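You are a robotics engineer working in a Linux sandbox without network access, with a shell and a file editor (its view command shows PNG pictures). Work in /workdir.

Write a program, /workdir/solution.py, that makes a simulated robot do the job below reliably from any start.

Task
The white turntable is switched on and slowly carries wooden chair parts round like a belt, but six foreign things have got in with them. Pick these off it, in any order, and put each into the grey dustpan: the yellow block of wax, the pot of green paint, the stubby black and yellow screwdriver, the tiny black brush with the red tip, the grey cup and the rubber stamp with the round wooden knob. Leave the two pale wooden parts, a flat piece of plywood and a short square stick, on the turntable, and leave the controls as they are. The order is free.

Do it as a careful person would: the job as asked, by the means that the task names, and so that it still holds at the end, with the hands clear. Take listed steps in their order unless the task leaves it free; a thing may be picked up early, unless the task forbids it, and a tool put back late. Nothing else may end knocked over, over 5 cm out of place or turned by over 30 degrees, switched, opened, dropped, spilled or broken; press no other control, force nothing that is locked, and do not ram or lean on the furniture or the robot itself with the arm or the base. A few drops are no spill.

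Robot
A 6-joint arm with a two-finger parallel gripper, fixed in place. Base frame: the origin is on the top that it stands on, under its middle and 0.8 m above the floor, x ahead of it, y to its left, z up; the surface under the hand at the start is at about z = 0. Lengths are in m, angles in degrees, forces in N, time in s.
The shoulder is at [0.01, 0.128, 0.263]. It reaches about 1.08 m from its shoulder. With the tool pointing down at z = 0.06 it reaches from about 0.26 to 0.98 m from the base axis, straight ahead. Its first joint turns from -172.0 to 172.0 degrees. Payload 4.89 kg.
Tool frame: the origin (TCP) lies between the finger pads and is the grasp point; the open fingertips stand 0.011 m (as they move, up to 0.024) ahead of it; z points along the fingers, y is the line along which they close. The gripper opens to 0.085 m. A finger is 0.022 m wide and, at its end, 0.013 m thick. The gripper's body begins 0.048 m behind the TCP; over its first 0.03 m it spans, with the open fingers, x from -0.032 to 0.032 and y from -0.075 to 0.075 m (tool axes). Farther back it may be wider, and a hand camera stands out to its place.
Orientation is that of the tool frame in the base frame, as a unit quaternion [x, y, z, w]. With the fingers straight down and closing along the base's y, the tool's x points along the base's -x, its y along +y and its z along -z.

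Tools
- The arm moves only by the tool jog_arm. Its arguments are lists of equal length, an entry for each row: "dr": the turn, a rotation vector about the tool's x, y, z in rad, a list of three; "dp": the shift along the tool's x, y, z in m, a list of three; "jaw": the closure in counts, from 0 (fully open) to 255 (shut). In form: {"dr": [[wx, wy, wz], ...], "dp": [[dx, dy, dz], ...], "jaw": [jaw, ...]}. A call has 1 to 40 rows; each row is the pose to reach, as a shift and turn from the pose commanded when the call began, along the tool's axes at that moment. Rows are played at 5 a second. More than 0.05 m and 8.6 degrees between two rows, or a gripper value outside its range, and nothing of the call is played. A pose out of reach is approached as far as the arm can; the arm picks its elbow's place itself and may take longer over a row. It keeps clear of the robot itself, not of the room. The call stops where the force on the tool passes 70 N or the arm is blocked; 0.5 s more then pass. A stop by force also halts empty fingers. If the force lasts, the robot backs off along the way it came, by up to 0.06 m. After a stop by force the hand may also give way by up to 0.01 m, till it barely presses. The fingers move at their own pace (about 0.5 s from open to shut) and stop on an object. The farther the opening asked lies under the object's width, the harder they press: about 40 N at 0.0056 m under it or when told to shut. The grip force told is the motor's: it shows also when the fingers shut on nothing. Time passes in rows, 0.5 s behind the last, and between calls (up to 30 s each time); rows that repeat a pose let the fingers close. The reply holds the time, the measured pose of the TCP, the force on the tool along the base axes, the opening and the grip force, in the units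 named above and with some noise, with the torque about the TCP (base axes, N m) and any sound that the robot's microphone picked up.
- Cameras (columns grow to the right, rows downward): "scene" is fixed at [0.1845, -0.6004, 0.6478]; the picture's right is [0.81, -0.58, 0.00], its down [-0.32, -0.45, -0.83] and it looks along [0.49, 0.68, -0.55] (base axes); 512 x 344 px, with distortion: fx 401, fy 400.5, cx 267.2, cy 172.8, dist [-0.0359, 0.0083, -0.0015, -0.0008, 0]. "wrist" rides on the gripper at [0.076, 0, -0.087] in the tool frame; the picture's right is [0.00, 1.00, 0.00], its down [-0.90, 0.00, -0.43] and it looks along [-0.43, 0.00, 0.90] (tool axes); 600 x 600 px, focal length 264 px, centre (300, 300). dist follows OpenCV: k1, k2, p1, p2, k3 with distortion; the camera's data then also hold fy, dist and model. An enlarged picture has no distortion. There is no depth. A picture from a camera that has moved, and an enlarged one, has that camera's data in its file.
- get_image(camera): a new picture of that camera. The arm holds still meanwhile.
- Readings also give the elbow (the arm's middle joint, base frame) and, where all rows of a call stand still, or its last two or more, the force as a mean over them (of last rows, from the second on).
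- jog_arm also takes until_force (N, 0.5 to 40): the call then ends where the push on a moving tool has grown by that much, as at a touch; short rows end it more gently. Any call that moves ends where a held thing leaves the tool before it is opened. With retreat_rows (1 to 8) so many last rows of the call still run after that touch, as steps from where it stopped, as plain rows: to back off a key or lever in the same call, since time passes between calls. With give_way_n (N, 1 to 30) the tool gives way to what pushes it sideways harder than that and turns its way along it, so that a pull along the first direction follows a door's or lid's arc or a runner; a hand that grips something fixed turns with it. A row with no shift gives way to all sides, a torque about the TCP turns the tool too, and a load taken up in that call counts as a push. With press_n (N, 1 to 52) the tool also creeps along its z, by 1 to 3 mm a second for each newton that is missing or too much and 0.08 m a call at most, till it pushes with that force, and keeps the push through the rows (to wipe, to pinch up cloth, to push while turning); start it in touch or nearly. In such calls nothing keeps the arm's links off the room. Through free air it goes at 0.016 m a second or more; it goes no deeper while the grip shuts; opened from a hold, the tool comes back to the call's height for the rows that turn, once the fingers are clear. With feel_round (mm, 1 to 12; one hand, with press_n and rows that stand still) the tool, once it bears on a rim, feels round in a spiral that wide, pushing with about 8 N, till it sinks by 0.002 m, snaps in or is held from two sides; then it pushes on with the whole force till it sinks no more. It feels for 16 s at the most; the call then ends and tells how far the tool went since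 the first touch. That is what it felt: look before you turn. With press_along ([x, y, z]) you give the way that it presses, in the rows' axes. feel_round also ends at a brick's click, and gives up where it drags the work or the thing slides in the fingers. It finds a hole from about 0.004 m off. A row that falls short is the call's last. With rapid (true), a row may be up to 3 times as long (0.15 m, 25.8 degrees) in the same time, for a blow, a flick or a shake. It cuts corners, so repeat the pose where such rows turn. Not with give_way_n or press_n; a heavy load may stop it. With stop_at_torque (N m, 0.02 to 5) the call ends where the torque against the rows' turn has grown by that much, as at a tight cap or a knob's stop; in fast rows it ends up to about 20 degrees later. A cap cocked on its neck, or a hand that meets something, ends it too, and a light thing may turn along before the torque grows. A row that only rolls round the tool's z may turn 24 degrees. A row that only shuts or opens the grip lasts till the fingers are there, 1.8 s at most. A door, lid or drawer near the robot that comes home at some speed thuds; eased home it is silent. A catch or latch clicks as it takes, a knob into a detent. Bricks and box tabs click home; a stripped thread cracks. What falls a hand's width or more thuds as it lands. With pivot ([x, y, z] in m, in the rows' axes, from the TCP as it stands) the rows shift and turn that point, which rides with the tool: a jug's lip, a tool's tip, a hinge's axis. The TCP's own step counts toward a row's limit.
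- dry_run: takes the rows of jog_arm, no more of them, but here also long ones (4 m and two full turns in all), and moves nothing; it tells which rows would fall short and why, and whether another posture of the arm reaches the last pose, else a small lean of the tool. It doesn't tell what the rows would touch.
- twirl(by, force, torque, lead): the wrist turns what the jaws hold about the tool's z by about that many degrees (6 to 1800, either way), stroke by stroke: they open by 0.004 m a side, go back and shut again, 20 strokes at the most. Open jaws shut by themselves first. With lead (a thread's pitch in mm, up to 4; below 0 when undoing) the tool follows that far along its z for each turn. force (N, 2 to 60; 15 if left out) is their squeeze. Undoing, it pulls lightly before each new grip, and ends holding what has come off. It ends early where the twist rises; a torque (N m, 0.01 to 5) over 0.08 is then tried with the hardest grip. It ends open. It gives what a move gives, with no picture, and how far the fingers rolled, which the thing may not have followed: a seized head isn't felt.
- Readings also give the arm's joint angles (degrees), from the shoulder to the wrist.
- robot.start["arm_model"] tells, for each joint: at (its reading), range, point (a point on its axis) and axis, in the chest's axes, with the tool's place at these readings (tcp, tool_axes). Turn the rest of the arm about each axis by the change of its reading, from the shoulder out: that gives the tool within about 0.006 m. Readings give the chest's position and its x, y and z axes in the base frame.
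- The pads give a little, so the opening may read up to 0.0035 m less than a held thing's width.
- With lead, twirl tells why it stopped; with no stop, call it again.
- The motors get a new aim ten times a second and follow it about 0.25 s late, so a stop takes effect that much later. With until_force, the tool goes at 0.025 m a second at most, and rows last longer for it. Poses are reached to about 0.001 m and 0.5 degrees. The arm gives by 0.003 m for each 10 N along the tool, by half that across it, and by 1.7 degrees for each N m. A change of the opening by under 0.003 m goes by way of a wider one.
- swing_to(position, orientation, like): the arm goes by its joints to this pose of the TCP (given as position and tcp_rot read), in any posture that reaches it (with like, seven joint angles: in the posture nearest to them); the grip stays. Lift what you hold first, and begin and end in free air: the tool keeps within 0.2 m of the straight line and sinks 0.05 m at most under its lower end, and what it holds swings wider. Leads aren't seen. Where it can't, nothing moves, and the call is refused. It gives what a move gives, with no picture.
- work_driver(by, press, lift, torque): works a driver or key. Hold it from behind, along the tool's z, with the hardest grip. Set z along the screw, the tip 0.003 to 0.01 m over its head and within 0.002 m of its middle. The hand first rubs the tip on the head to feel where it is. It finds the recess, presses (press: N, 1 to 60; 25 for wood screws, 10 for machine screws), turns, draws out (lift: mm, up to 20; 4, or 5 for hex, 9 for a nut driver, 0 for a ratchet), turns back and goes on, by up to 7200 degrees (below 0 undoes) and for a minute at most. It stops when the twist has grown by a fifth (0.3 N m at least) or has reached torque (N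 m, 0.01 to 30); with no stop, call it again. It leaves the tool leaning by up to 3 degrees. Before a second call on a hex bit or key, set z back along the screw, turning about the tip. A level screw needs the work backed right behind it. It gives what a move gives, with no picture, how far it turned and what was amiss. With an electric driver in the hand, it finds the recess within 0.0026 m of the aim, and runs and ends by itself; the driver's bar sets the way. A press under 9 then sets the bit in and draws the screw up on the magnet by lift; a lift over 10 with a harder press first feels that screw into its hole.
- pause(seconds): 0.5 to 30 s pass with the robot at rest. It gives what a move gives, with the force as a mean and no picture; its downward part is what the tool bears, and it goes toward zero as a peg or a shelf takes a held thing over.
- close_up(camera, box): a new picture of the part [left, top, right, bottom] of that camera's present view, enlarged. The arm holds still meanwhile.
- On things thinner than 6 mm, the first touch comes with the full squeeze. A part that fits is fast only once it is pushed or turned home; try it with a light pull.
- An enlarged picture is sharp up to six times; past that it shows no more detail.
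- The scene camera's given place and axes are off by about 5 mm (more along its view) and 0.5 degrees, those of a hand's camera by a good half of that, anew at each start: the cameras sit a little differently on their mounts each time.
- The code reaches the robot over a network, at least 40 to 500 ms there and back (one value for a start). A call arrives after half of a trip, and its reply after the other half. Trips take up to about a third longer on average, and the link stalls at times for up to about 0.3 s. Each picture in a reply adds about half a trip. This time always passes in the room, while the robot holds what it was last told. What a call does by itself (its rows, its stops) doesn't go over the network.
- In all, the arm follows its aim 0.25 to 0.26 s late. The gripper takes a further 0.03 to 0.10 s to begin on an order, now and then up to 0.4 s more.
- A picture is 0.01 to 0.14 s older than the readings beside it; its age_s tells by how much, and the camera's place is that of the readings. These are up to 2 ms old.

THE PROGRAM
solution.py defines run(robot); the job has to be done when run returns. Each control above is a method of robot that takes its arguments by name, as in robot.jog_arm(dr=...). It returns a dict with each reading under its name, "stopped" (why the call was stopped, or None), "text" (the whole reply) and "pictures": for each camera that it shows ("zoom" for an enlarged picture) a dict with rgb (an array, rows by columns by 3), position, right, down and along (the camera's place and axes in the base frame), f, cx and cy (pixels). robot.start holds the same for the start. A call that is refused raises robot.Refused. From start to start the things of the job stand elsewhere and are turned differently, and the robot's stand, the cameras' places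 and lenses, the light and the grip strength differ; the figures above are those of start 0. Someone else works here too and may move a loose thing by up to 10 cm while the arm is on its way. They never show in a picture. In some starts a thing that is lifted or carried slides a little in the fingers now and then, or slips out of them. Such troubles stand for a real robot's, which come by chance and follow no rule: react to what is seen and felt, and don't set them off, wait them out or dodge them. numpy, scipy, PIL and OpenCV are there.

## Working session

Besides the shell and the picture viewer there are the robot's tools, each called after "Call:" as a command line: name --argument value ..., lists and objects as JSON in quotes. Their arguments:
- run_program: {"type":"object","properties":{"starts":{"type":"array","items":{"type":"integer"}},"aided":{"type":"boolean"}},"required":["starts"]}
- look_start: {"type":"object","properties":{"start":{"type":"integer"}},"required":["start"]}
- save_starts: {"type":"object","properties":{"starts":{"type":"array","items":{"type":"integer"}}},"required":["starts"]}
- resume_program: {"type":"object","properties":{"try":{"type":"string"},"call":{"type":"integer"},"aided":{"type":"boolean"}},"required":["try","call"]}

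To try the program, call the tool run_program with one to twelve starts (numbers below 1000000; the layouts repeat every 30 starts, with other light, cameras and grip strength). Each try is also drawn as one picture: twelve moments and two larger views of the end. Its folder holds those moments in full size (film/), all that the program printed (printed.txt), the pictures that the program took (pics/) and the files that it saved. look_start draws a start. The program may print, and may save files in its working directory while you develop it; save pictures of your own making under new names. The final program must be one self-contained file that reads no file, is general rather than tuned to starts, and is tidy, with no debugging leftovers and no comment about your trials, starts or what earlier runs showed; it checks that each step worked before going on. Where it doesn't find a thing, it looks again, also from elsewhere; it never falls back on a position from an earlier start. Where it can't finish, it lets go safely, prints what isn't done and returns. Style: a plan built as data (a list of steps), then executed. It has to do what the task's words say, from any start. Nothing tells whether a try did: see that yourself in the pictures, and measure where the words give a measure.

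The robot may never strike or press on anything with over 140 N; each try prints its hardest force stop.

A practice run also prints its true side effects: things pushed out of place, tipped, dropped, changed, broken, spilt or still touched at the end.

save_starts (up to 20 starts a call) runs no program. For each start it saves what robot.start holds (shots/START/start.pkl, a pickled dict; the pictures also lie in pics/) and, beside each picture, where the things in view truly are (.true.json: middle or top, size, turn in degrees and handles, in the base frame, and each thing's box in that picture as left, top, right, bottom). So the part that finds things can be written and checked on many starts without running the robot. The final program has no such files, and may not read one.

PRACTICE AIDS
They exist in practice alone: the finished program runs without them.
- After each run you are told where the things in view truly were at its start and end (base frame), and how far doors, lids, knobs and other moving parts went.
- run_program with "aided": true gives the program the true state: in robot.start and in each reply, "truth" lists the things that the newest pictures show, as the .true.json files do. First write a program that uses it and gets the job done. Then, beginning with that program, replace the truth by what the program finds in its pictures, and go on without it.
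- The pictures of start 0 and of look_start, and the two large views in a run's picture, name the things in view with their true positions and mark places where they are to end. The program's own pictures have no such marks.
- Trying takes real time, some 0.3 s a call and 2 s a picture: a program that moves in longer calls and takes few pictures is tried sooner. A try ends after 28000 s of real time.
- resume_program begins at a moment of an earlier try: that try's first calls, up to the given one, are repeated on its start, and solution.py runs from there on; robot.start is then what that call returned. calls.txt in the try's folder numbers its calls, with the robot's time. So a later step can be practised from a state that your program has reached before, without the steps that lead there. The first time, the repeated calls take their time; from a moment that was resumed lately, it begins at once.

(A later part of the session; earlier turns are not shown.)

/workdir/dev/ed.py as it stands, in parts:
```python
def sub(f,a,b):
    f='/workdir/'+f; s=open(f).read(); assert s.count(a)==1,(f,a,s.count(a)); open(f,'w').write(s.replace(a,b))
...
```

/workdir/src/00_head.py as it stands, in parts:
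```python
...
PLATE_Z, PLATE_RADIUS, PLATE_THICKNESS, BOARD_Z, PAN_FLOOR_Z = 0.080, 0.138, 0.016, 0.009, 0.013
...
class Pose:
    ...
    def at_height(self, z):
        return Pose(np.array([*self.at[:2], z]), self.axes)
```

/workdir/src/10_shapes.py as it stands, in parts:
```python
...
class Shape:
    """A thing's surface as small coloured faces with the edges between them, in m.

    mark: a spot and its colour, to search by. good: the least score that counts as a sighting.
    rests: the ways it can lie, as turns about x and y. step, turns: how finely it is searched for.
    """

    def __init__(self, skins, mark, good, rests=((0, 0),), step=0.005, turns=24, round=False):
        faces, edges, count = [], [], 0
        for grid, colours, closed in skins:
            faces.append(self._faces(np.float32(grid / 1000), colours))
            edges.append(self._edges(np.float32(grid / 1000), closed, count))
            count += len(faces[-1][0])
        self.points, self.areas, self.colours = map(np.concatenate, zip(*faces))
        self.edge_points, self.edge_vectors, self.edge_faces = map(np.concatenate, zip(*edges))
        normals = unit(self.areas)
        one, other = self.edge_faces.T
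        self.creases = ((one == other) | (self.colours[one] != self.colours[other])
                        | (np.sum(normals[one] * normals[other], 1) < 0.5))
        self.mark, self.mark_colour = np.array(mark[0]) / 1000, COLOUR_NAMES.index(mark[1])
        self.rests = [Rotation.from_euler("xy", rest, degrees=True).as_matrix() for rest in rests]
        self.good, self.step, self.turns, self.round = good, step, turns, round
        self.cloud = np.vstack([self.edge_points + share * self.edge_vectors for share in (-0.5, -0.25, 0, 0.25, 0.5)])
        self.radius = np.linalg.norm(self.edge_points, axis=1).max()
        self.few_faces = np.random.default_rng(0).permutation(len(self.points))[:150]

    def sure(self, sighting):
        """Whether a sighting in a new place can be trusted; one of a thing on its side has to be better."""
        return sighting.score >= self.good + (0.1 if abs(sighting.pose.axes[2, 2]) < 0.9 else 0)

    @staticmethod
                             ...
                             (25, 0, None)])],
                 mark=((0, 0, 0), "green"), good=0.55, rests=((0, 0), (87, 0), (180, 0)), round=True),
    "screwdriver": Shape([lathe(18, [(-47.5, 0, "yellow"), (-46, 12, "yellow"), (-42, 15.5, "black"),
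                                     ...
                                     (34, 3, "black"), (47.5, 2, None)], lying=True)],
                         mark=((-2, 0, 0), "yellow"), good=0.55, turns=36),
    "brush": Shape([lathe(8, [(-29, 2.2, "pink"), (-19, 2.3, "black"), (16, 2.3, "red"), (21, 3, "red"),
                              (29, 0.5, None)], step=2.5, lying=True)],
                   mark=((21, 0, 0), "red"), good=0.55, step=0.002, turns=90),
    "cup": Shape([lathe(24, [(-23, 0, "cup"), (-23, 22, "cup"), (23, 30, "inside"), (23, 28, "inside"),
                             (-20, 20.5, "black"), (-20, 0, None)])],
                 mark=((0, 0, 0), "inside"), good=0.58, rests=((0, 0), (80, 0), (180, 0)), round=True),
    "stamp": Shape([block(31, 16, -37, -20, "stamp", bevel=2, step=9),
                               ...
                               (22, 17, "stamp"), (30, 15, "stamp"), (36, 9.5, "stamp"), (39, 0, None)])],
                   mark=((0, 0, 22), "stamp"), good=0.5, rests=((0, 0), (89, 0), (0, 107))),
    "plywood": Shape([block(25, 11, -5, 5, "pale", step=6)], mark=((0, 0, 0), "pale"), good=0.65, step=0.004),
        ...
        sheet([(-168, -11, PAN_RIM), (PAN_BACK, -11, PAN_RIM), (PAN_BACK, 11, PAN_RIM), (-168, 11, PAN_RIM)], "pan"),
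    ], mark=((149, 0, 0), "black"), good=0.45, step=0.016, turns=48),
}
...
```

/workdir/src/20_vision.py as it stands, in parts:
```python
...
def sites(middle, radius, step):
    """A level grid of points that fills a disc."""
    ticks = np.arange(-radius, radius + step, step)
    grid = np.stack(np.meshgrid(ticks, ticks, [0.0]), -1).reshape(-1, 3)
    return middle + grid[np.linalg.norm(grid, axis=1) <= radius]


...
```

```bash
cd /workdir && cat src/50_job.py; cat dev/spy.py; cat dev/build.sh; cat dev/summ.py; cat dev/ed.py; cat dev/look.py
```

```text
# ---------------------------------------------------------------- the job

class Job:
    """What is known of the workplace, and the steps that the plan is made of."""

    def __init__(self, robot):
        self.robot, self.arm = robot, Arm(robot)
        self.poses = {}                  # where each thing was last seen or set down, as of self.when
        self.seen = set()                # those that a picture has borne out since the last survey began
        self.lost = set()                # those that a picture has shown not to be there
        self.tries = dict.fromkeys(FOREIGN, 0)
        self.spin, self.when = 0.0, 0.0
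        self.held = self.grip = self.in_hand = self.dropped_at = None
        picture = robot.start["pictures"]["wrist"]
        self.tint = tint_from_walls(picture["rgb"])
        self.shift = camera_shift(View(picture, self.tint), self.arm.pose)

    # ------------------------------------------------------------ what is where

    @property
    def hub(self):
        return self.poses["turntable"].at

    def cloud(self, name):
        return self.poses[name].outward(SHAPES[name].cloud)

    def over_plate(self, points, margin=0.0):
        return np.linalg.norm((points - self.hub)[..., :2], axis=-1) < PLATE_RADIUS + margin

    def over_pan(self, points):
        x, y, _ = self.poses["dustpan"].inward(points).T * 1000
        return (PAN_BACK < x) & (x < PAN_FRONT) & (np.abs(y) < PAN_SIDE)

    def on_plate(self, name):
        return name in FOREIGN + WOODEN and self.poses[name].at[2] > PLATE_Z

    def in_pan(self, name):
        x, y, _ = self.poses["dustpan"].inward(self.poses[name].at) * 1000
        return not self.on_plate(name) and PAN_BACK < x < PAN_LIP and abs(y) < PAN_SIDE

    def settle(self, name, pose):
        """Note that a thing that left the hand in this pose rests on what is under it."""
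        support = PLATE_Z if self.over_plate(pose.at) else PAN_FLOOR_Z if self.over_pan(pose.at) else BOARD_Z
        self.poses[name] = pose.shifted(UP * (support - pose.outward(SHAPES[name].cloud)[:, 2].min()))

    def left_over(self):
        return [name for name in FOREIGN if name not in self.seen or not self.in_pan(name)]

    def carried(self, until):
        """How the plate moves between the time of the poses and a later one."""
        axes = turn(UP * self.spin * (until - self.when))
        return Pose(self.hub - axes @ self.hub, axes)

    def ahead(self, name, pose, seconds):
        """A pose that goes with a thing, as it will be so many seconds from now."""
        return self.carried(self.arm.now() + seconds) * pose if self.on_plate(name) else pose

    def advance(self, until):
        motion = self.carried(until)
        self.poses.update({name: motion * pose for name, pose in self.poses.items() if self.on_plate(name)})
        self.when = until

    def room(self, middle, ignored=()):
        clouds = [self.cloud(name) for name in self.poses if name not in ("dustpan", *ignored)]
        pan = self.cloud("dustpan")
        return Room(middle, clouds + [pan[pan[:, 2] > PAN_FLOOR_Z + 0.002]])

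    def ceiling(self):
        """The height above which hand and load pass over everything."""
        return max(self.cloud(name)[:, 2].max() for name in self.poses) + HEADROOM

    def hover_z(self):
        return self.ceiling() + tip_length(0.0)

    # ------------------------------------------------------------ looking

    def wrist_view(self):
        view = View(self.robot.get_image(camera="wrist")["pictures"]["wrist"], self.tint)
        view.camera = view.camera.shifted(view.camera.axes @ self.shift)
        hand = [corners(box) for box in hand_boxes(self.arm.opening) if box[2].max() > -0.08]
        load = [self.in_hand.outward(SHAPES[self.held].cloud)] if self.held else []
        return view.without(self.arm.pose.outward(cloud) for cloud in hand + load)

    def grounds(self, name):
        """Where to search for a thing, the likeliest place first."""
        step, last = SHAPES[name].step, self.poses.get(name)
        if name == "dustpan":
            return [sites(last.at, 0.2, step)]
        plate = sites(self.hub, PLATE_RADIUS, step)
        if name in WOODEN or not last:
            return [plate]
        pan = sites(self.poses["dustpan"].outward(np.array([0.06, 0, 0])), 0.17, step) * (1, 1, 0) + UP * PAN_FLOOR_Z
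        board = sites(last.at_height(BOARD_Z).at, 0.2, step)
        grounds = [plate, pan[self.over_pan(pan)], board[~self.over_pan(board) & ~self.over_plate(board, -0.01)]]
        return grounds if self.on_plate(name) else [grounds[1], grounds[0], grounds[2]]

    def uncovered(self, view, name, spot):
        """The view, less the other things and the dustpan's walls that can hide something at this spot."""
        clouds = [self.cloud(other) for other in self.poses.keys() - self.lost - {name, "dustpan"}]
        if name != "dustpan":
            pan = self.poses["dustpan"]
            eye, thing = pan.inward(np.array([view.camera.at, spot]))
            for wall, axis in zip(PAN_WALLS, (0, 1, 1)):
                if (eye[axis] - wall[0, axis]) * (thing[axis] - wall[0, axis]) < 0:
                    clouds.append(pan.outward(wall))
        return view.without(cloud for cloud in clouds if cloud[:, 2].max() > spot[2])

    def update(self, name, view, thorough=False):
        """Bear out where a thing is, or find where it has gone."""
        shape, last, best = SHAPES[name], self.poses.get(name), None
        if last:
            clear = self.uncovered(view, name, last.at)
            if rate(shape, last, clear).sight >= ENOUGH_SIGHT:
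                best = refine(shape, last, clear)
            elif name not in self.lost:
                return
        if thorough or not best or best.score < shape.good:
            for ground in self.grounds(name):
                clear = self.uncovered(view, name, ground.mean(0) + UP * 0.01)
                found = search(shape, clear, ground, tumbled=bool(last))
                if found and shape.sure(found) and (not best or found.score > best.score + 0.02):
                    best = found
                if best and best.score >= shape.good:
                    break
        if best and best.score >= 0.75 * shape.good:
            if best.sight > 0.7 or name in self.lost or not last or np.linalg.norm(best.pose.at - last.at) > 0.012:
                self.poses[name] = best.pose
            self.seen.add(name)
            self.lost.discard(name)
        else:
            self.seen.discard(name)
            self.lost.add(name)

    def look(self, target=None):
        """Take a picture with the hand camera and bring what is known up to date, most carefully for the target."""
        now = self.arm.now()
        view = self.wrist_view()
        self.advance(now)
        for name in ("dustpan", *FOREIGN, *WOODEN):
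            if name != self.held:
                self.update(name, view, thorough=name == target)

    def lookout(self, target, yaw=0.0, height=0.33):
        """A pose from which the hand camera sees a spot and its surroundings, turned by yaw degrees."""
        outward = heading(target - FIRST_JOINT)
        reach = np.clip(np.linalg.norm((target - FIRST_JOINT)[:2]) - 0.03 - 0.04 * self.over_plate(target), 0.3, 0.78)
        return Pose(FIRST_JOINT + level(outward) * reach, pointing_down(outward + np.radians(yaw))).at_height(height)

    def visit(self, pose):
        self.arm.set_opening(FULL_OPENING)
        self.arm.travel(pose, self.hover_z() if self.arm.wall else 0.0)

    # ------------------------------------------------------------ steps

    def find_workplace(self):
        """Find turntable, dustpan and wall: roughly from afar, then the turntable and wall from close by."""
        def wide_views():
            yield self.robot.start["pictures"]["scene"]
            yield self.robot.get_image(camera="scene")["pictures"]["scene"]
            for angle in np.radians([0, -45, 45]):
                self.visit(Pose(level(angle) * 0.5 + UP * 0.42, pointing_down(angle)))
                yield self.robot.get_image(camera="wrist")["pictures"]["wrist"]

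        for picture in wide_views():
            wide = View(picture, tint_from_walls(picture["rgb"]))
            for name, z in (("turntable", PLATE_Z - PLATE_THICKNESS), ("dustpan", BOARD_Z)):
                if name not in self.poses:
                    found = search(SHAPES[name], wide, sites(np.array([0.5, 0, z]), 0.8, SHAPES[name].step))
                    if found and found.score >= SHAPES[name].good:
                        self.poses[name] = found.pose
            if "turntable" in self.poses and "dustpan" in self.poses:
                break
        else:
            raise Trouble("the turntable and the dustpan were not both found")

        self.visit(self.lookout(self.hub, height=0.35))
        view = self.wrist_view()
        self.tint = np.median(view.colours[view.cells(view.project(sites(self.hub, 0.12, 0.004)))], 0)
        view.set_tint(self.tint)
        found = search(SHAPES["turntable"], view, sites(self.hub - UP * PLATE_THICKNESS, 0.06, 0.006))
        if not found or found.score < SHAPES["turntable"].good:
            del self.poses["turntable"]
            raise Trouble("the turntable was not found from close by")
        self.poses["turntable"] = found.pose
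        self.arm.wall = find_wall([wide, view], self.hub)

    def time_turntable(self):
        """Measure how fast the plate turns, from two pictures taken from one place."""
        def bearings():
            for name in FOREIGN + WOODEN:
                self.poses.pop(name, None)
                self.seen.discard(name)
            self.look()
            return self.when, {name: heading(self.poses[name].at - self.hub) for name in self.seen & set(FOREIGN)}

        first_time, first = bearings()
        self.arm.note(self.robot.pause(seconds=2))
        second_time, second = bearings()
        angles = [wrap(second[name] - first[name]) for name in first.keys() & second.keys()]
        if angles and abs(np.median(angles)) > np.radians(1):
            self.spin = np.median(angles) / (second_time - first_time)

    def survey(self):
        """Look at plate and dustpan afresh, and from further places while a thing is missing."""
        def pan_middle():
            return self.poses["dustpan"].outward(np.array([0.05, 0, 0]))

        self.seen.clear()
        stations = [(lambda: self.hub, 0), (pan_middle, 0), (lambda: self.hub, 70), (pan_middle, 70),
                    (lambda: self.hub, -70), (pan_middle, -70)]
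        for count, (target, yaw) in enumerate(stations):
            if count >= 2 and self.seen >= {"dustpan", *FOREIGN}:
                return
            self.visit(self.lookout(target(), yaw))
            self.look()

    def plan_grip(self, name, gone=()):
        ignored = (name, *gone, "turntable") if self.on_plate(name) else (name, *gone)
        room = self.room(self.poses[name].at, ignored)
        return choose_grip(name, self.poses[name], room, self.arm.wall, self.arm.aim, self.ceiling())

    def pick(self, name):
        """Hover over a thing, see where it is now, go down, grip it and lift it."""
        arm, grip = self.arm, None
        self.tries[name] += 1
        for _ in range(5):
            if name not in self.seen:
                raise Trouble(f"the {name} is not where it was")
            hovered, grip = grip, self.plan_grip(name)
            if not grip:
                raise Trouble(f"there is no room to grip the {name}")
            if hovered and np.linalg.norm((grip.tool.at - arm.aim.at)[:2]) < 0.03 \
                    and np.linalg.norm(turn_vector(grip.tool.axes.T @ arm.aim.axes)) < 0.5:
                break
            self.visit(self.ahead(name, grip.tool, 6).at_height(self.hover_z()))
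            self.look(name)
        else:
            raise Trouble(f"the {name} keeps changing its place")

        self.reach_round(name, grip)
        self.close_on(name, grip)
        self.held, self.in_hand = name, grip.tool.inverse() * self.poses.pop(name)
        self.grip = replace(grip, tool=arm.aim)
        self.seen.discard(name)
        arm.go(arm.aim.at_height(self.carry_z()))
        self.check_hold()

    def reach_round(self, name, grip):
        """Lower the open fingers round a thing, feeling for its support where they must come close to that."""
        arm, skim = self.arm, HANDLING[name].skim / 1000
        arm.set_opening(grip.opening)
        goal = self.ahead(name, grip.tool, (arm.aim.at[2] - grip.tool.at[2]) / FEELING_STEP * ROW_TIME + 4)
        arm.go(goal.at_height(arm.aim.at[2]))
        low = goal.at[2] - tip_length(grip.width) < self.cloud(name)[:, 2].min() + 0.01
        beyond = 0.016 if low and not (skim and self.on_plate(name)) else 0.0
        if arm.feel(goal.at - UP * beyond):
            if arm.pose.at[2] > goal.at[2] + 0.005:
                raise Trouble(f"the hand met something on its way down to the {name}")
            arm.go(arm.aim.shifted(UP * (skim + 0.0004)))

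    def close_on(self, name, grip):
        """Close the fingers until they press well on the thing."""
        for further in (0.0, 0.003, 0.006):
            self.arm.grip(grip.width - HANDLING[name].squeeze / 1000 - further)
            if self.arm.grip_force > 2 * HOLDING_FORCE:
                break
        if not self.arm.holding() or self.arm.opening > grip.width + 0.008:
            self.arm.grip(grip.opening)
            raise Trouble(f"the fingers did not close on the {name}")

    def carry_z(self):
        foot = (self.grip.tool * self.in_hand).outward(SHAPES[self.held].cloud)[:, 2].min()
        return self.ceiling() + self.grip.tool.at[2] - foot

    def check_hold(self):
        if not self.arm.holding():
            raise Trouble(f"the {self.held} slipped out of the fingers")

    def put(self, name):
        """Carry the held thing to a free spot in the dustpan, see that it is still free, and set it down."""
        arm, place = self.arm, None
        for _ in range(6):
            hovered, pan = place, self.poses["dustpan"]
            room = self.room(pan.outward(np.array([0.05, 0, 0])))
            place = choose_place(name, self.in_hand, self.grip, pan, room, arm.wall, arm.aim)
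            if not place:
                raise Trouble(f"there is no room for the {name} in the dustpan")
            arm.go(place.tool.at_height(self.carry_z()))
            self.check_hold()
            if hovered and "dustpan" in self.seen and np.linalg.norm(place.tool.at - hovered.tool.at) < 0.03:
                touched = arm.feel(place.tool.at - UP * 0.012)
                self.check_hold()
                if not touched or arm.pose.at[2] < place.tool.at[2] + 0.025:
                    return self.release(place.opening)
                arm.go(arm.aim.at_height(self.carry_z()))
            self.look()
        raise Trouble(f"the {name} could not be set down in the dustpan")

    def release(self, opening):
        name, self.held = self.held, None
        self.settle(name, self.arm.aim * self.in_hand)
        self.seen.add(name)
        self.arm.grip(opening)
        self.arm.go(self.arm.aim.at_height(self.hover_z()))

    def let_go(self):
        """Empty the hand safely and lift it: a thing still held goes back where it came from."""
        arm = self.arm
        if self.held:
            arm.note(self.robot.pause(seconds=0.5))
            if arm.holding():
                arm.travel(self.grip.tool.at_height(self.carry_z()), self.carry_z())
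                arm.feel(self.grip.tool.at - UP * 0.005)
                return self.release(self.grip.opening)
            self.settle(self.held, arm.pose * self.in_hand)
            self.lost.add(self.held)
            self.held = None
        if "turntable" in self.poses and arm.aim.at[2] < self.hover_z():
            arm.go(arm.aim.at_height(self.hover_z()))

    # ------------------------------------------------------------ plans

    def plan_look(self):
        first_time = [] if self.arm.wall else [("find_workplace",), ("time_turntable",)]
        return first_time + [("survey",)]

    def plan_moves(self):
        """Take the tall things first, unless one of them is hemmed in by the others."""
        waiting = [name for name in self.left_over() if name in self.seen and self.tries[name] < TRIES_EACH]
        order = []
        while waiting:
            gaps = {}
            for name in waiting:
                grip = self.plan_grip(name, gone=order)
                gaps[name] = grip.gap if grip else 0
                if gaps[name] > 0.005:
                    break
            order.append(max(gaps, key=gaps.get))
            waiting.remove(order[-1])
        return [(step, name) for name in order for step in ("pick", "put")]


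def execute(job, plan):
    """Run the steps of a plan until one fails. Tells whether all of them worked."""
    for step, *arguments in plan:
        try:
            getattr(job, step)(*arguments)
        except (Trouble, job.robot.Refused) as trouble:
            print(f"{step}: {trouble}")
            if step != "let_go":
                execute(job, [("let_go",)])
            return False
    return True


def run(robot):
    job = Job(robot)
    for rounds_left in reversed(range(ROUNDS)):
        if execute(job, job.plan_look()):
            plan = job.plan_moves()
            if not plan or not rounds_left:
                break
            execute(job, plan)
    for name in job.left_over():
        print(f"Not done: the {name} was not seen in the dustpan.")


# ======== development only
import pickle, os
_NAMES={'wax':'beeswax block','pot':'pot of green paint','screwdriver':'stubby screwdriver','brush':'stubby brush','cup':'paint mixing cup','stamp':'rubber stamp','plywood':'plywood offcut','stick':'spare chair leg','turntable':'turntable plate','dustpan':'dustpan'}
np.set_printoptions(precision=3,suppress=True,linewidth=200)
_LOG=[]; _DATA=[]; _run=run
def _say(*a): _LOG.append(' '.join(str(x) for x in a))
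class _Spy:
    def __init__(s,r): s._r=r; s.start=r.start; s.Refused=r.Refused; s.truth={}; s.n=0; s.pic=None
    def __getattr__(s,k):
        f=getattr(s._r,k)
        def g(**kw):
            r=f(**kw); s.n+=1
            if k=='get_image': s.pic=r['pictures']; s.truth={t['name']:t for t in r.get('truth',[])}
            if k=='jog_arm': _say('   call',s.n,'t',r['t'],'rows',len(kw['dp']),'jaw',kw['jaw'][0],r['position'],r['grip_width'],r['gripper_force'],(r['stopped'] or '')[:70],*[l for l in r['text'].split('\n') if 'heard' in l])
            return r
        return g
def _wrap(name):
    f=getattr(Job,name)
    def g(self,*a,**k):
        if name not in('look',): _say(name,*a)
        before={n:p for n,p in self.poses.items()}; seen=set(self.seen); t0=time.process_time()
        try: r=f(self,*a,**k)
        except Exception as e: _say('  !!',name,repr(e)); raise
        if name=='look':
            T=self.robot.truth; out=[]
            for n,p in self.poses.items():
                if n=='turntable': continue
                e=f'{np.round((p.at-T[_NAMES[n]]["centre"])[:2]*1000).astype(int)}' if _NAMES[n] in T else ''
                mv=np.linalg.norm(p.at-before[n].at) if n in before else 0
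                out.append(f"{n}{'' if n in self.seen else '?'}{e}{'(%.2f)'%_SC[n] if n in _SC else ''}{' MOVED %d'%(mv*1000) if mv>0.008 else ''}")
            _say('  look',len(_DATA),'cpu %.1f'%(time.process_time()-t0),*out); _SC.clear()
            _DATA.append(dict(pic=self.robot.pic['wrist'],truth=T,tint=self.tint,shift=self.shift,tool=(self.arm.pose.at,self.arm.pose.axes),opening=self.arm.opening,held=self.held,in_hand=self.in_hand and (self.in_hand.at,self.in_hand.axes),
                before={n:(p.at,p.axes) for n,p in before.items()},seen_before=seen,after={n:(p.at,p.axes) for n,p in self.poses.items()},seen=set(self.seen),wall=self.arm.wall and (self.arm.wall.at,self.arm.wall.axes)))
        if name=='time_turntable': _say('  spin',self.spin,'hub',self.hub,'wall',np.degrees(heading(self.arm.wall.axes[:,0])).round(),self.arm.wall.inward(self.hub)[0].round(3),'shift',self.shift*1000)
        return r
    setattr(Job,name,g)
for _n in ('look','find_workplace','time_turntable','survey','pick','put','let_go'): _wrap(_n)
_SC={}; _rate=rate
def rate(shape,pose,view):
    s=_rate(shape,pose,view); n=[k for k,v in SHAPES.items() if v is shape][0]
    if s.sight>=0.5: _SC[n]=max(_SC.get(n,0),s.score)
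    return s
def _wrap2(name):
    f=globals()[name]
    def g(n,*a):
        t0=time.process_time(); r=f(n,*a)
        _say('  ',name,n,r and f'at {r.tool.at} lean {np.degrees(lean_and_yaw(r.tool.axes)[0]).round()} twist {np.degrees(twist(r.tool.at,r.tool.axes)):.0f} w {r.width*1000:.0f} open {r.opening*1000:.0f} gap {r.gap*1000:.1f}','cpu %.1f'%(time.process_time()-t0))
        return r
    globals()[name]=g
_wrap2('choose_grip'); _wrap2('choose_place')
def run(robot):
    try: _run(_Spy(robot))
    finally:
        open('log.txt','w').write('\n'.join(_LOG)+'\n'); pickle.dump(_DATA,open('looks.pkl','wb'))
#!/bin/bash
cd /workdir; cat src/*.py > solution.py
[ "$1" = dev ] && cat dev/spy.py >> solution.py
python3 -c "import solution" && wc -l solution.py
import sys,glob,re
for d in sorted(glob.glob(f'/workdir/runs/{sys.argv[1]}_*'),key=lambda d:int(d.split('start')[1])):
    L=open(d+'/log.txt').read().split('\n'); out=[]; g=None; gaps=[]
    for i,l in enumerate(L):
        if 'choose_grip' in l or 'choose_place' in l: g=l
        if 'jaw' in l and g and 'rows 3' in l: pass
        if l.startswith(('put','pick','survey','let_go')) and g and i and not L[i-1].startswith('   choose'):
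            m=re.search(r'choose_(\w)\w+ (\w+) .*gap ([\d.]+)',g); gaps.append(m and f'{m[2][:2]}{m[1]}{float(m[3]):.0f}'); g=None
        if '!!' in l or 'heard' in l or 'left the tool' in l: out.append(f'     {i}: '+l.strip()[:170])
        if '  look' in l:
            m=re.findall(r'(\w+\?\S*(?: *-?\d+\]\S*)?|\w+\S*(?: *-?\d+ *-?\d*\]\S*)? MOVED \d+)',l)
            big=[x for x in re.findall(r'(\w+)\[ *(-?\d+) +(-?\d+)\]\(',l) if max(abs(int(x[1])),abs(int(x[2])))>5]
            if m or big: out.append(f'     {i}: look {l.split()[1]} '+' '.join(m)+' '+' '.join(f'{a}:{b},{c}' for a,b,c in big))
    print(d.split('/')[-1],[l.strip()[:70] for l in L if 'spin' in l],*gaps); print(*out,sep='\n') if out else None
def sub(f,a,b):
    f='/workdir/'+f; s=open(f).read(); assert s.count(a)==1,(f,a,s.count(a)); open(f,'w').write(s.replace(a,b))
def between(f,a,b,new):
    f='/workdir/'+f; s=open(f).read(); i=s.index(a); j=s.index(b,i) if b else len(s); open(f,'w').write(s[:i]+new+s[j:])
import sys,glob,pickle; sys.path.insert(0,'/workdir/dev'); sys.path.insert(0,'/workdir')
from overlay import draw,true_pose,NAMES
exec(''.join(open(f).read() for f in sorted(glob.glob('/workdir/src/*.py'))))
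np.set_printoptions(precision=2,suppress=True,linewidth=200)
_c={}
def data(run):
    if run not in _c: _c.clear(); _c[run]=pickle.load(open(f'/workdir/runs/{run}/looks.pkl','rb'))
    return _c[run]
def view_of(d):
    v=View(d['pic'],d['tint']); v.camera=v.camera.shifted(v.camera.axes@d['shift'])
    tool=Pose(*d['tool']); hand=[corners(b) for b in hand_boxes(d['opening']) if b[2].max()>-0.08]
    load=[Pose(*d['in_hand']).outward(SHAPES[d['held']].cloud)] if d['held'] else []
    return v.without(tool.outward(c) for c in hand+load)
def tile(run,k,names=None,half=130,size=520,poses=None,centre=None):
    d=data(run)[k]; pic=dict(d['pic']); cam=np.c_[pic['right'],pic['down'],pic['along']]; pic['position']=pic['position']+cam@d['shift']
    sc=size/(2*half); im=cv2.resize(pic['rgb'][:,:,::-1],None,fx=sc,fy=sc,interpolation=cv2.INTER_CUBIC)
    poses=poses or d['after']
    for n in names or []: draw(im,pic,SHAPES[n],*poses[n],(0,255,0),sc)
    from util import proj
    c=proj(pic,poses[centre or names[0]][0]).clip(half,600-half); u,v=((c-half)*sc).astype(int)
    im=im[v:v+size,u:u+size].copy(); im=cv2.resize(im,(size,size)); cv2.putText(im,f'{run} {k}',(4,14),0,0.5,(0,0,255)); return im
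def sheet_(tiles,cols=3,out='/workdir/dev/a.png'):
    while len(tiles)%cols: tiles.append(tiles[0]*0)
    cv2.imwrite(out,np.vstack([np.hstack(tiles[i:i+cols]) for i in range(0,len(tiles),cols)]))
```

```bash
cd /workdir && python3 - <<'E'
import sys; sys.path.insert(0,'dev')
from ed import *
sub('src/10_shapes.py','''        return sighting.score >= self.good + (0.1 if abs(sighting.pose.axes[2, 2]) < 0.9 else 0)
''','''        tumbled = abs(sighting.pose.axes[2, 2]) < 0.9
        return sighting.score >= self.good + 0.12 * tumbled and sighting.sight > self.least_sight
''')
sub('src/10_shapes.py','''    mark: a spot and its colour, to search by. good: the least score that counts as a sighting.
    rests: the ways it can lie, as turns about x and y. step, turns: how finely it is searched for.
    """

    def __init__(self, skins, mark, good, rests=((0, 0),), step=0.005, turns=24, round=False):''','''    mark: a spot and its colour, to search by. good, least_sight: the score and the share in sight that a find needs.
    rests: the ways it can lie, as turns about x and y. step, turns: how finely it is searched for.
    """

    def __init__(self, skins, mark, good, least_sight=0.7, rests=((0, 0),), step=0.005, turns=24, round=False):''')
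sub('src/10_shapes.py','self.good, self.step, self.turns, self.round = good, step, turns, round','self.good, self.least_sight, self.step, self.turns, self.round = good, least_sight, step, turns, round')
sub('src/10_shapes.py','"green"), good=0.55','"green"), good=0.44')
sub('src/10_shapes.py','"yellow"), good=0.55','"yellow"), good=0.48')
sub('src/10_shapes.py','"red"), good=0.55','"red"), good=0.53')
sub('src/10_shapes.py','"inside"), good=0.58','"inside"), good=0.6')
sub('src/10_shapes.py','"stamp"), good=0.5,','"stamp"), good=0.46,')
sub('src/10_shapes.py','"black"), good=0.45, step=0.016','"black"), good=0.48, least_sight=0.4, step=0.016')
sub('src/50_job.py','board = sites(last.at_height(BOARD_Z).at, 0.2, step)','board = sites(last.at_height(BOARD_Z).at, 0.16, step)')
E
dev/build.sh dev
```

```text
1169 solution.py
```

Call:
run_program --starts '[69,70,71,72,73,74]' --aided true

```text
start 69: the program ran to its end; ended at 295 s after 86 calls; force stops 0; side effects: none; picture: runs/012_start69/film.png
truly, at the start (base frame, m): beeswax block middle [0.779, -0.089, 0.091], turned -152.0 degrees; dustpan middle [0.597, -0.079, 0.041], turned 115.0 degrees; pot of green paint middle [0.855, -0.137, 0.103], turned -152.0 degrees; stubby screwdriver middle [0.935, -0.095, 0.096], turned -152.0 degrees; stubby brush middle [0.906, 0.002, 0.082], turned -166.0 degrees; paint mixing cup middle [0.836, 0.054, 0.103], turned 14.0 degrees; rubber stamp middle [0.773, -0.023, 0.119], turned 41.0 degrees; lid of the green paint middle [0.855, -0.137, 0.124], turned -152.0 degrees; plywood offcut middle [0.848, -0.053, 0.085], turned -152.0 degrees; turntable plate middle [0.859, -0.047, 0.072], turned to -17.2 degrees (shut 0.0, open 90.0)
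truly, at the end (base frame, m): beeswax block middle [0.604, 0.014, 0.024], turned -95.0 degrees; dustpan middle [0.594, -0.082, 0.041], turned 115.0 degrees; pot of green paint middle [0.525, -0.101, 0.036], turned -164.0 degrees; stubby screwdriver middle [0.5, -0.015, 0.03], turned -153.0 degrees; stubby brush middle [0.485, -0.058, 0.015], turned 160.0 degrees; paint mixing cup middle [0.589, -0.066, 0.035], turned -1.0 degrees; rubber stamp middle [0.655, -0.041, 0.052], turned 42.0 degrees; lid of the green paint middle [0.525, -0.101, 0.057], turned -164.0 degrees; grey elbow wire middle [0.503, 0.212, 0.146]; red elbow wire middle [0.501, 0.216, 0.147]; green elbow wire middle [0.5, 0.217, 0.142]; teach arm upper link middle [0.498, 0.227, 0.127], turned to -0.0 degrees (shut 0.0, open 60.0); teach arm fore link middle [0.51, 0.203, 0.09], turned to 0.0 degrees (shut 0.0, open 100.0); red wrist wire middle [0.492, 0.201, 0.048]; teach arm hand middle [0.495, 0.21, 0.038], turned to 0.0 degrees (shut 0.0, open 110.0); teach arm swivel middle [0.498, 0.262, 0.085], turned to -0.0 degrees (shut 0.0, open -45.0)
truly, parts that move: turntable plate turns from 0 (shut) to 90 (open) degrees: -17.2 at the start, -17.2 to -16.8 on the way, -16.9 at the end; teach arm fore link turns from 0 (shut) to 100 (open) degrees: 0 at the start, 0 to 0 on the way, 0 at the end; teach arm upper link turns from 0 (shut) to 60 (open) degrees: -0 at the start, -0 to -0 on the way, -0 at the end; teach arm hand turns from 0 (shut) to 110 (open) degrees: 0 at the start, 0 to 0 on the way, 0 at the end; teach arm swivel turns from 0 (shut) to -45 (open) degrees: -0 at the start, -0 to -0 on the way, -0 at the end; turntable knob turns from -135 (shut) to 135 (open) degrees: 25 at the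 start, 25 to 25 on the way, 25 at the end; yellow play button slides from 0 (shut) to 1 (open) mm: -0 at the start, -0 to -0 on the way, -0 at the end; power switch turns from 0 (shut) to 28 (open) degrees: 28 at the start, 28 to 28 on the way, 28 at the end

start 70: the program ran to its end; ended at 317 s after 91 calls; force stops 0; side effects: none; picture: runs/012_start70/film.png
truly, at the start (base frame, m): beeswax block middle [0.744, -0.054, 0.091], turned -152.0 degrees; dustpan middle [0.492, -0.043, 0.041], turned -38.0 degrees; pot of green paint middle [0.82, -0.102, 0.103], turned -152.0 degrees; stubby screwdriver middle [0.906, -0.081, 0.096], turned 36.0 degrees; stubby brush middle [0.915, 0.016, 0.082], turned -37.0 degrees; paint mixing cup middle [0.827, 0.078, 0.103], turned -152.0 degrees; rubber stamp middle [0.747, 0.036, 0.119], turned -152.0 degrees; teach arm upper link middle [0.463, 0.262, 0.127], turned to -0.0 degrees (shut 0.0, open 60.0); teach arm swivel middle [0.463, 0.297, 0.085], turned to -0.0 degrees (shut 0.0, open -45.0); teach arm fore link middle [0.475, 0.238, 0.09], turned to 0.0 degrees (shut 0.0, open 100.0); lid of the red paint middle [0.237, 0.301, 0.045], turned -135.0 degrees; yellow signal wire middle [0.514, 0.291, 0.068]; teach arm hand middle [0.46, 0.246, 0.038], turned to 0.0 degrees (shut 0.0, open 110.0); green signal wire middle [0.513, 0.297, 0.063]; grey signal wire middle [0.519, 0.289, 0.064]; sleeved lead middle [0.5, 0.316, 0.053]
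truly, at the end (base frame, m): beeswax block middle [0.541, -0.125, 0.024], turned 141.0 degrees; dustpan middle [0.492, -0.043, 0.041], turned -38.0 degrees; pot of green paint middle [0.546, 0.005, 0.036], turned -140.0 degrees; stubby screwdriver middle [0.906, -0.08, 0.096], turned 36.0 degrees; stubby brush middle [0.565, -0.072, 0.015], turned -39.0 degrees; paint mixing cup middle [0.499, -0.051, 0.035], turned -144.0 degrees; rubber stamp middle [0.454, -0.118, 0.051], turned 162.0 degrees; lid of the green paint middle [0.545, 0.005, 0.057], turned -140.0 degrees; teach arm upper link middle [0.463, 0.262, 0.127], turned to -0.0 degrees (shut 0.0, open 60.0); teach arm fore link middle [0.475, 0.238, 0.09], turned to 0.0 degrees (shut 0.0, open 100.0); plywood offcut middle [0.813, -0.018, 0.085], turned -152.0 degrees; turntable plate middle [0.823, -0.012, 0.072], turned to -17.0 degrees (shut 0.0, open 90.0); red wrist wire middle [0.457, 0.236, 0.048]; spare chair leg middle [0.853, -0.015, 0.085], turned -152.0 degrees; teach arm hand middle [0.46, 0.246, 0.038], turned to 0.0 degrees (shut 0.0, open 110.0); teach arm swivel middle [0.463, 0.297, 0.085], turned to -0.0 degrees (shut 0.0, open -45.0)
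truly, parts that move: teach arm upper link turns from 0 (shut) to 60 (open) degrees: -0 at the start, -0 to -0 on the way, -0 at the end; teach arm swivel turns from 0 (shut) to -45 (open) degrees: -0 at the start, -0 to -0 on the way, -0 at the end; teach arm fore link turns from 0 (shut) to 100 (open) degrees: 0 at the start, 0 to 0 on the way, 0 at the end; teach arm hand turns from 0 (shut) to 110 (open) degrees: 0 at the start, 0 to 0 on the way, 0 at the end; turntable plate turns from 0 (shut) to 90 (open) degrees: -17.2 at the start, -17.3 to -17 on the way, -17 at the end; turntable knob turns from -135 (shut) to 135 (open) degrees: 25 at the start, 25 to 25 on the way, 25 at the end; yellow play button slides from 0 (shut) to 1 (open) mm: -0 at the start, -0 to -0 on the way, -0 at the end
pick: there is no room to grip the screwdriver
pick: there is no room to grip the screwdriver
pick: there is no room to grip the screwdriver
pick: there is no room to grip the screwdriver
pick: there is no room to grip the screwdriver
Not done: the screwdriver was not seen in the dustpan.

start 71: the program ran to its end; ended at 280 s after 88 calls; force stops 0; side effects: none; picture: runs/012_start71/film.png
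truly, at the start (base frame, m): beeswax block middle [0.779, -0.089, 0.091], turned -152.0 degrees; dustpan middle [0.533, -0.159, 0.041], turned 51.0 degrees; pot of green paint middle [0.855, -0.137, 0.103], turned -152.0 degrees; stubby screwdriver middle [0.935, -0.096, 0.096], turned -152.0 degrees; stubby brush middle [0.938, -0.006, 0.082], turned -152.0 degrees; paint mixing cup middle [0.862, 0.043, 0.103], turned -152.0 degrees; rubber stamp middle [0.782, 0.001, 0.119], turned -152.0 degrees; grey elbow wire middle [0.503, 0.211, 0.146]; red elbow wire middle [0.501, 0.216, 0.147]; green elbow wire middle [0.5, 0.217, 0.142]; teach arm upper link middle [0.498, 0.227, 0.127], turned to -0.0 degrees (shut 0.0, open 60.0); teach arm fore link middle [0.51, 0.203, 0.09], turned to 0.0 degrees (shut 0.0, open 100.0); lid of the green paint middle [0.855, -0.137, 0.124], turned -152.0 degrees; plywood offcut middle [0.848, -0.053, 0.085], turned -152.0 degrees; red wrist wire middle [0.492, 0.2, 0.048]; turntable plate middle [0.859, -0.047, 0.072], turned to -17.2 degrees (shut 0.0, open 90.0)
truly, at the end (base frame, m): beeswax block middle [0.626, -0.124, 0.024], turned -129.0 degrees; dustpan middle [0.533, -0.159, 0.041], turned 51.0 degrees; pot of green paint middle [0.487, -0.104, 0.036], turned 165.0 degrees; stubby screwdriver middle [0.539, -0.054, 0.03], turned 171.0 degrees; stubby brush middle [0.582, -0.101, 0.016], turned -114.0 degrees; paint mixing cup middle [0.54, -0.152, 0.035], turned -156.0 degrees; rubber stamp middle [0.596, -0.194, 0.052], turned -172.0 degrees; lid of the green paint middle [0.487, -0.104, 0.057], turned 165.0 degrees; teach arm fore link middle [0.51, 0.203, 0.09], turned to 0.0 degrees (shut 0.0, open 100.0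); teach arm upper link middle [0.498, 0.227, 0.127], turned to -0.0 degrees (shut 0.0, open 60.0); plywood offcut middle [0.848, -0.053, 0.085], turned -152.0 degrees; turntable plate middle [0.859, -0.047, 0.072], turned to -16.8 degrees (shut 0.0, open 90.0); red wrist wire middle [0.492, 0.2, 0.048]; spare chair leg middle [0.889, -0.051, 0.085], turned -152.0 degrees; teach arm hand middle [0.495, 0.21, 0.038], turned to 0.0 degrees (shut 0.0, open 110.0)
truly, parts that move: teach arm upper link turns from 0 (shut) to 60 (open) degrees: -0 at the start, -0 to -0 on the way, -0 at the end; teach arm fore link turns from 0 (shut) to 100 (open) degrees: 0 at the start, 0 to 0 on the way, 0 at the end; turntable plate turns from 0 (shut) to 90 (open) degrees: -17.2 at the start, -17.3 to -16.6 on the way, -16.8 at the end; teach arm hand turns from 0 (shut) to 110 (open) degrees: 0 at the start, 0 to 0 on the way, 0 at the end; teach arm swivel turns from 0 (shut) to -45 (open) degrees: -0 at the start, -0 to -0 on the way, -0 at the end; turntable knob turns from -135 (shut) to 135 (open) degrees: 25 at the start, 25 to 25 on the way, 25 at the end; yellow play button slides from 0 (shut) to 1 (open) mm: -0 at the start, -0 to -0 on the way, -0 at the end

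start 72: the program ran to its end; ended at 462 s after 164 calls; force stops 0; side effects: none; picture: runs/012_start72/film.png
truly, at the start (base frame, m): beeswax block middle [0.744, -0.054, 0.091], turned -152.0 degrees; dustpan middle [0.563, -0.022, 0.041], turned 76.0 degrees; pot of green paint middle [0.82, -0.102, 0.103], turned -152.0 degrees; stubby screwdriver middle [0.899, -0.06, 0.096], turned -152.0 degrees; stubby brush middle [0.919, 0.015, 0.082], turned 168.0 degrees; paint mixing cup middle [0.813, 0.086, 0.103], turned 105.0 degrees; rubber stamp middle [0.747, 0.036, 0.119], turned -152.0 degrees; red elbow wire middle [0.466, 0.251, 0.147]; teach arm upper link middle [0.463, 0.262, 0.127], turned to -0.0 degrees (shut 0.0, open 60.0); teach arm fore link middle [0.475, 0.238, 0.09], turned to 0.0 degrees (shut 0.0, open 100.0); teach arm swivel middle [0.463, 0.297, 0.085], turned to -0.0 degrees (shut 0.0, open -45.0); yellow signal wire middle [0.514, 0.291, 0.068]; grey signal wire middle [0.519, 0.289, 0.064]; green signal wire middle [0.513, 0.297, 0.063]; teach arm hand middle [0.46, 0.246, 0.038], turned to 0.0 degrees (shut 0.0, open 110.0); sleeved lead middle [0.5, 0.316, 0.053]
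truly, at the end (base frame, m): beeswax block middle [0.744, -0.056, 0.091], turned -155.0 degrees; dustpan middle [0.57, -0.017, 0.041], turned 78.0 degrees; pot of green paint middle [0.517, 0.083, 0.037], turned -101.0 degrees; stubby screwdriver middle [0.564, 0.103, 0.03], turned 146.0 degrees; stubby brush middle [0.663, 0.074, 0.016], turned 167.0 degrees; paint mixing cup middle [0.527, 0.011, 0.035], turned 102.0 degrees; rubber stamp middle [0.612, 0.035, 0.028], turned 163.0 degrees; lid of the green paint middle [0.517, 0.083, 0.058], turned -101.0 degrees; grey elbow wire middle [0.467, 0.247, 0.146]; red elbow wire middle [0.466, 0.251, 0.147]; green elbow wire middle [0.465, 0.252, 0.142]; teach arm upper link middle [0.463, 0.262, 0.127], turned to -0.0 degrees (shut 0.0, open 60.0); teach arm fore link middle [0.475, 0.238, 0.09], turned to 0.0 degrees (shut 0.0, open 100.0); red wrist wire middle [0.457, 0.236, 0.048]; plywood offcut middle [0.813, -0.018, 0.085], turned -151.0 degrees; yellow signal wire middle [0.514, 0.291, 0.068]
truly, parts that move: teach arm upper link turns from 0 (shut) to 60 (open) degrees: -0 at the start, -0 to -0 on the way, -0 at the end; teach arm fore link turns from 0 (shut) to 100 (open) degrees: 0 at the start, 0 to 0 on the way, 0 at the end; teach arm swivel turns from 0 (shut) to -45 (open) degrees: -0 at the start, -0 to -0 on the way, -0 at the end; teach arm hand turns from 0 (shut) to 110 (open) degrees: 0 at the start, 0 to 0 on the way, 0 at the end; turntable plate turns from 0 (shut) to 90 (open) degrees: -17.2 at the start, -17.4 to -16 on the way, -16.4 at the end; turntable knob turns from -135 (shut) to 135 (open) degrees: 25 at the start, 25 to 25 on the way, 25 at the end; yellow play button slides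 from 0 (shut) to 1 (open) mm: -0 at the start, -0 to -0 on the way, -0 at the end; power switch turns from 0 (shut) to 28 (open) degrees: 28 at the start, 28 to 28 on the way, 28 at the end
put: the stamp slipped out of the fingers
pick: the screwdriver slipped out of the fingers
let_go: the arm was stopped on its way (stopped in row 1: the held thing left the tool; the commanded pose is now the measured one)
put: there is no room for the wax in the dustpan
put: there is no room for the wax in the dustpan
put: there is no room for the wax in the dustpan
put: there is no room for the wax in the dustpan
put: there is no room for the wax in the dustpan
Not done: the wax was not seen in the dustpan.

start 73: the program ran to its end; ended at 307 s after 86 calls; force stops 0; side effects: none; picture: runs/012_start73/film.png
truly, at the start (base frame, m): beeswax block middle [0.488, -0.514, 0.091], turned 163.0 degrees; dustpan middle [0.342, -0.352, 0.041], turned -95.0 degrees; pot of green paint middle [0.508, -0.602, 0.103], turned 163.0 degrees; stubby screwdriver middle [0.593, -0.629, 0.096], turned 163.0 degrees; stubby brush middle [0.651, -0.586, 0.082], turned -142.0 degrees; paint mixing cup middle [0.64, -0.48, 0.103], turned 163.0 degrees; rubber stamp middle [0.554, -0.453, 0.119], turned 163.0 degrees; lid of the green paint middle [0.508, -0.602, 0.124], turned 163.0 degrees; plywood offcut middle [0.562, -0.537, 0.085], turned 163.0 degrees; turntable plate middle [0.574, -0.541, 0.072], turned to -17.2 degrees (shut 0.0, open 90.0); spare chair leg middle [0.592, -0.565, 0.085], turned 163.0 degrees
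truly, at the end (base frame, m): beeswax block middle [0.284, -0.434, 0.024], turned 84.0 degrees; dustpan middle [0.342, -0.352, 0.041], turned -95.0 degrees; pot of green paint middle [0.409, -0.378, 0.036], turned 171.0 degrees; stubby screwdriver middle [0.387, -0.47, 0.03], turned -167.0 degrees; stubby brush middle [0.372, -0.43, 0.016], turned -156.0 degrees; paint mixing cup middle [0.334, -0.363, 0.035], turned 141.0 degrees; rubber stamp middle [0.265, -0.356, 0.052], turned 147.0 degrees; lid of the green paint middle [0.409, -0.377, 0.057], turned 171.0 degrees; plywood offcut middle [0.562, -0.537, 0.085], turned 163.0 degrees; turntable plate middle [0.574, -0.541, 0.072], turned to -16.9 degrees (shut 0.0, open 90.0); teach arm fore link middle [0.504, -0.117, 0.09], turned to 0.0 degrees (shut 0.0, open 100.0); teach arm upper link middle [0.513, -0.092, 0.127], turned to -0.0 degrees (shut 0.0, open 60.0); spare chair leg middle [0.592, -0.565, 0.085], turned 163.0 degrees; red wrist wire middle [0.49, -0.106, 0.048]; teach arm hand middle [0.499, -0.101, 0.038], turned to 0.0 degrees (shut 0.0, open 110.0)
truly, parts that move: turntable plate turns from 0 (shut) to 90 (open) degrees: -17.2 at the start, -17.3 to -16.9 on the way, -16.9 at the end; teach arm fore link turns from 0 (shut) to 100 (open) degrees: 0 at the start, 0 to 0 on the way, 0 at the end; teach arm upper link turns from 0 (shut) to 60 (open) degrees: -0 at the start, -0 to -0 on the way, -0 at the end; teach arm hand turns from 0 (shut) to 110 (open) degrees: 0 at the start, 0 to 0 on the way, 0 at the end; turntable knob turns from -135 (shut) to 135 (open) degrees: 25 at the start, 25 to 25 on the way, 25 at the end; yellow play button slides from 0 (shut) to 1 (open) mm: -0 at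 the start, -0 to -0 on the way, -0 at the end; teach arm swivel turns from 0 (shut) to -45 (open) degrees: -0 at the start, -0 to -0 on the way, -0 at the end

start 74: the program ran to its end; ended at 343 s after 98 calls; force stops 0; side effects: none; picture: runs/012_start74/film.png
truly, at the start (base frame, m): beeswax block middle [0.779, -0.089, 0.091], turned -152.0 degrees; dustpan middle [0.548, -0.072, 0.041], turned 119.0 degrees; pot of green paint middle [0.855, -0.137, 0.103], turned -152.0 degrees; stubby screwdriver middle [0.935, -0.095, 0.096], turned -152.0 degrees; stubby brush middle [0.956, -0.018, 0.082], turned -13.0 degrees; paint mixing cup middle [0.848, 0.054, 0.103], turned -171.0 degrees; rubber stamp middle [0.754, -0.017, 0.119], turned -132.0 degrees; red elbow wire middle [0.501, 0.216, 0.147]; teach arm upper link middle [0.498, 0.227, 0.127], turned to -0.0 degrees (shut 0.0, open 60.0); teach arm fore link middle [0.51, 0.203, 0.09], turned to 0.0 degrees (shut 0.0, open 100.0); plywood offcut middle [0.848, -0.053, 0.085], turned -152.0 degrees; lid of the green paint middle [0.855, -0.137, 0.124], turned -152.0 degrees; turntable plate middle [0.859, -0.047, 0.072], turned to -17.2 degrees (shut 0.0, open 90.0); yellow signal wire middle [0.55, 0.255, 0.068]; grey signal wire middle [0.555, 0.254, 0.064]; teach arm swivel middle [0.498, 0.262, 0.085], turned to -0.0 degrees (shut 0.0, open -45.0)
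truly, at the end (base frame, m): beeswax block middle [0.706, -0.049, 0.032], turned -55.0 degrees; dustpan middle [0.548, -0.072, 0.041], turned 119.0 degrees; pot of green paint middle [0.48, -0.097, 0.036], turned -147.0 degrees; stubby screwdriver middle [0.459, -0.036, 0.03], turned -157.0 degrees; stubby brush middle [0.529, 0.016, 0.016], turned -46.0 degrees; paint mixing cup middle [0.538, -0.052, 0.035], turned 166.0 degrees; rubber stamp middle [0.606, -0.027, 0.052], turned -143.0 degrees; lid of the green paint middle [0.48, -0.097, 0.057], turned -147.0 degrees; grey elbow wire middle [0.503, 0.212, 0.146]; red elbow wire middle [0.501, 0.216, 0.147]; green elbow wire middle [0.5, 0.217, 0.142]; teach arm upper link middle [0.498, 0.227, 0.127], turned to -0.0 degrees (shut 0.0, open 60.0); teach arm fore link middle [0.51, 0.203, 0.09], turned to 0.0 degrees (shut 0.0, open 100.0); red wrist wire middle [0.492, 0.201, 0.048]; teach arm hand middle [0.495, 0.21, 0.038], turned to 0.0 degrees (shut 0.0, open 110.0); teach arm swivel middle [0.498, 0.262, 0.085], turned to -0.0 degrees (shut 0.0, open -45.0)
truly, parts that move: teach arm upper link turns from 0 (shut) to 60 (open) degrees: -0 at the start, -0 to -0 on the way, -0 at the end; teach arm fore link turns from 0 (shut) to 100 (open) degrees: 0 at the start, 0 to 0 on the way, 0 at the end; turntable plate turns from 0 (shut) to 90 (open) degrees: -17.2 at the start, -17.3 to -16.8 on the way, -16.9 at the end; teach arm swivel turns from 0 (shut) to -45 (open) degrees: -0 at the start, -0 to -0 on the way, -0 at the end; teach arm hand turns from 0 (shut) to 110 (open) degrees: 0 at the start, 0 to 0 on the way, 0 at the end; turntable knob turns from -135 (shut) to 135 (open) degrees: 25 at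 the start, 25 to 25 on the way, 25 at the end; yellow play button slides from 0 (shut) to 1 (open) mm: -0 at the start, -0 to -0 on the way, -0 at the end
put: the arm was stopped on its way (stopped in row 11: the held thing left the tool; the commanded pose is now the measured one)
pick: there is no room to grip the wax
pick: there is no room to grip the wax
pick: there is no room to grip the wax
pick: there is no room to grip the wax
Not done: the wax was not seen in the dustpan.
```

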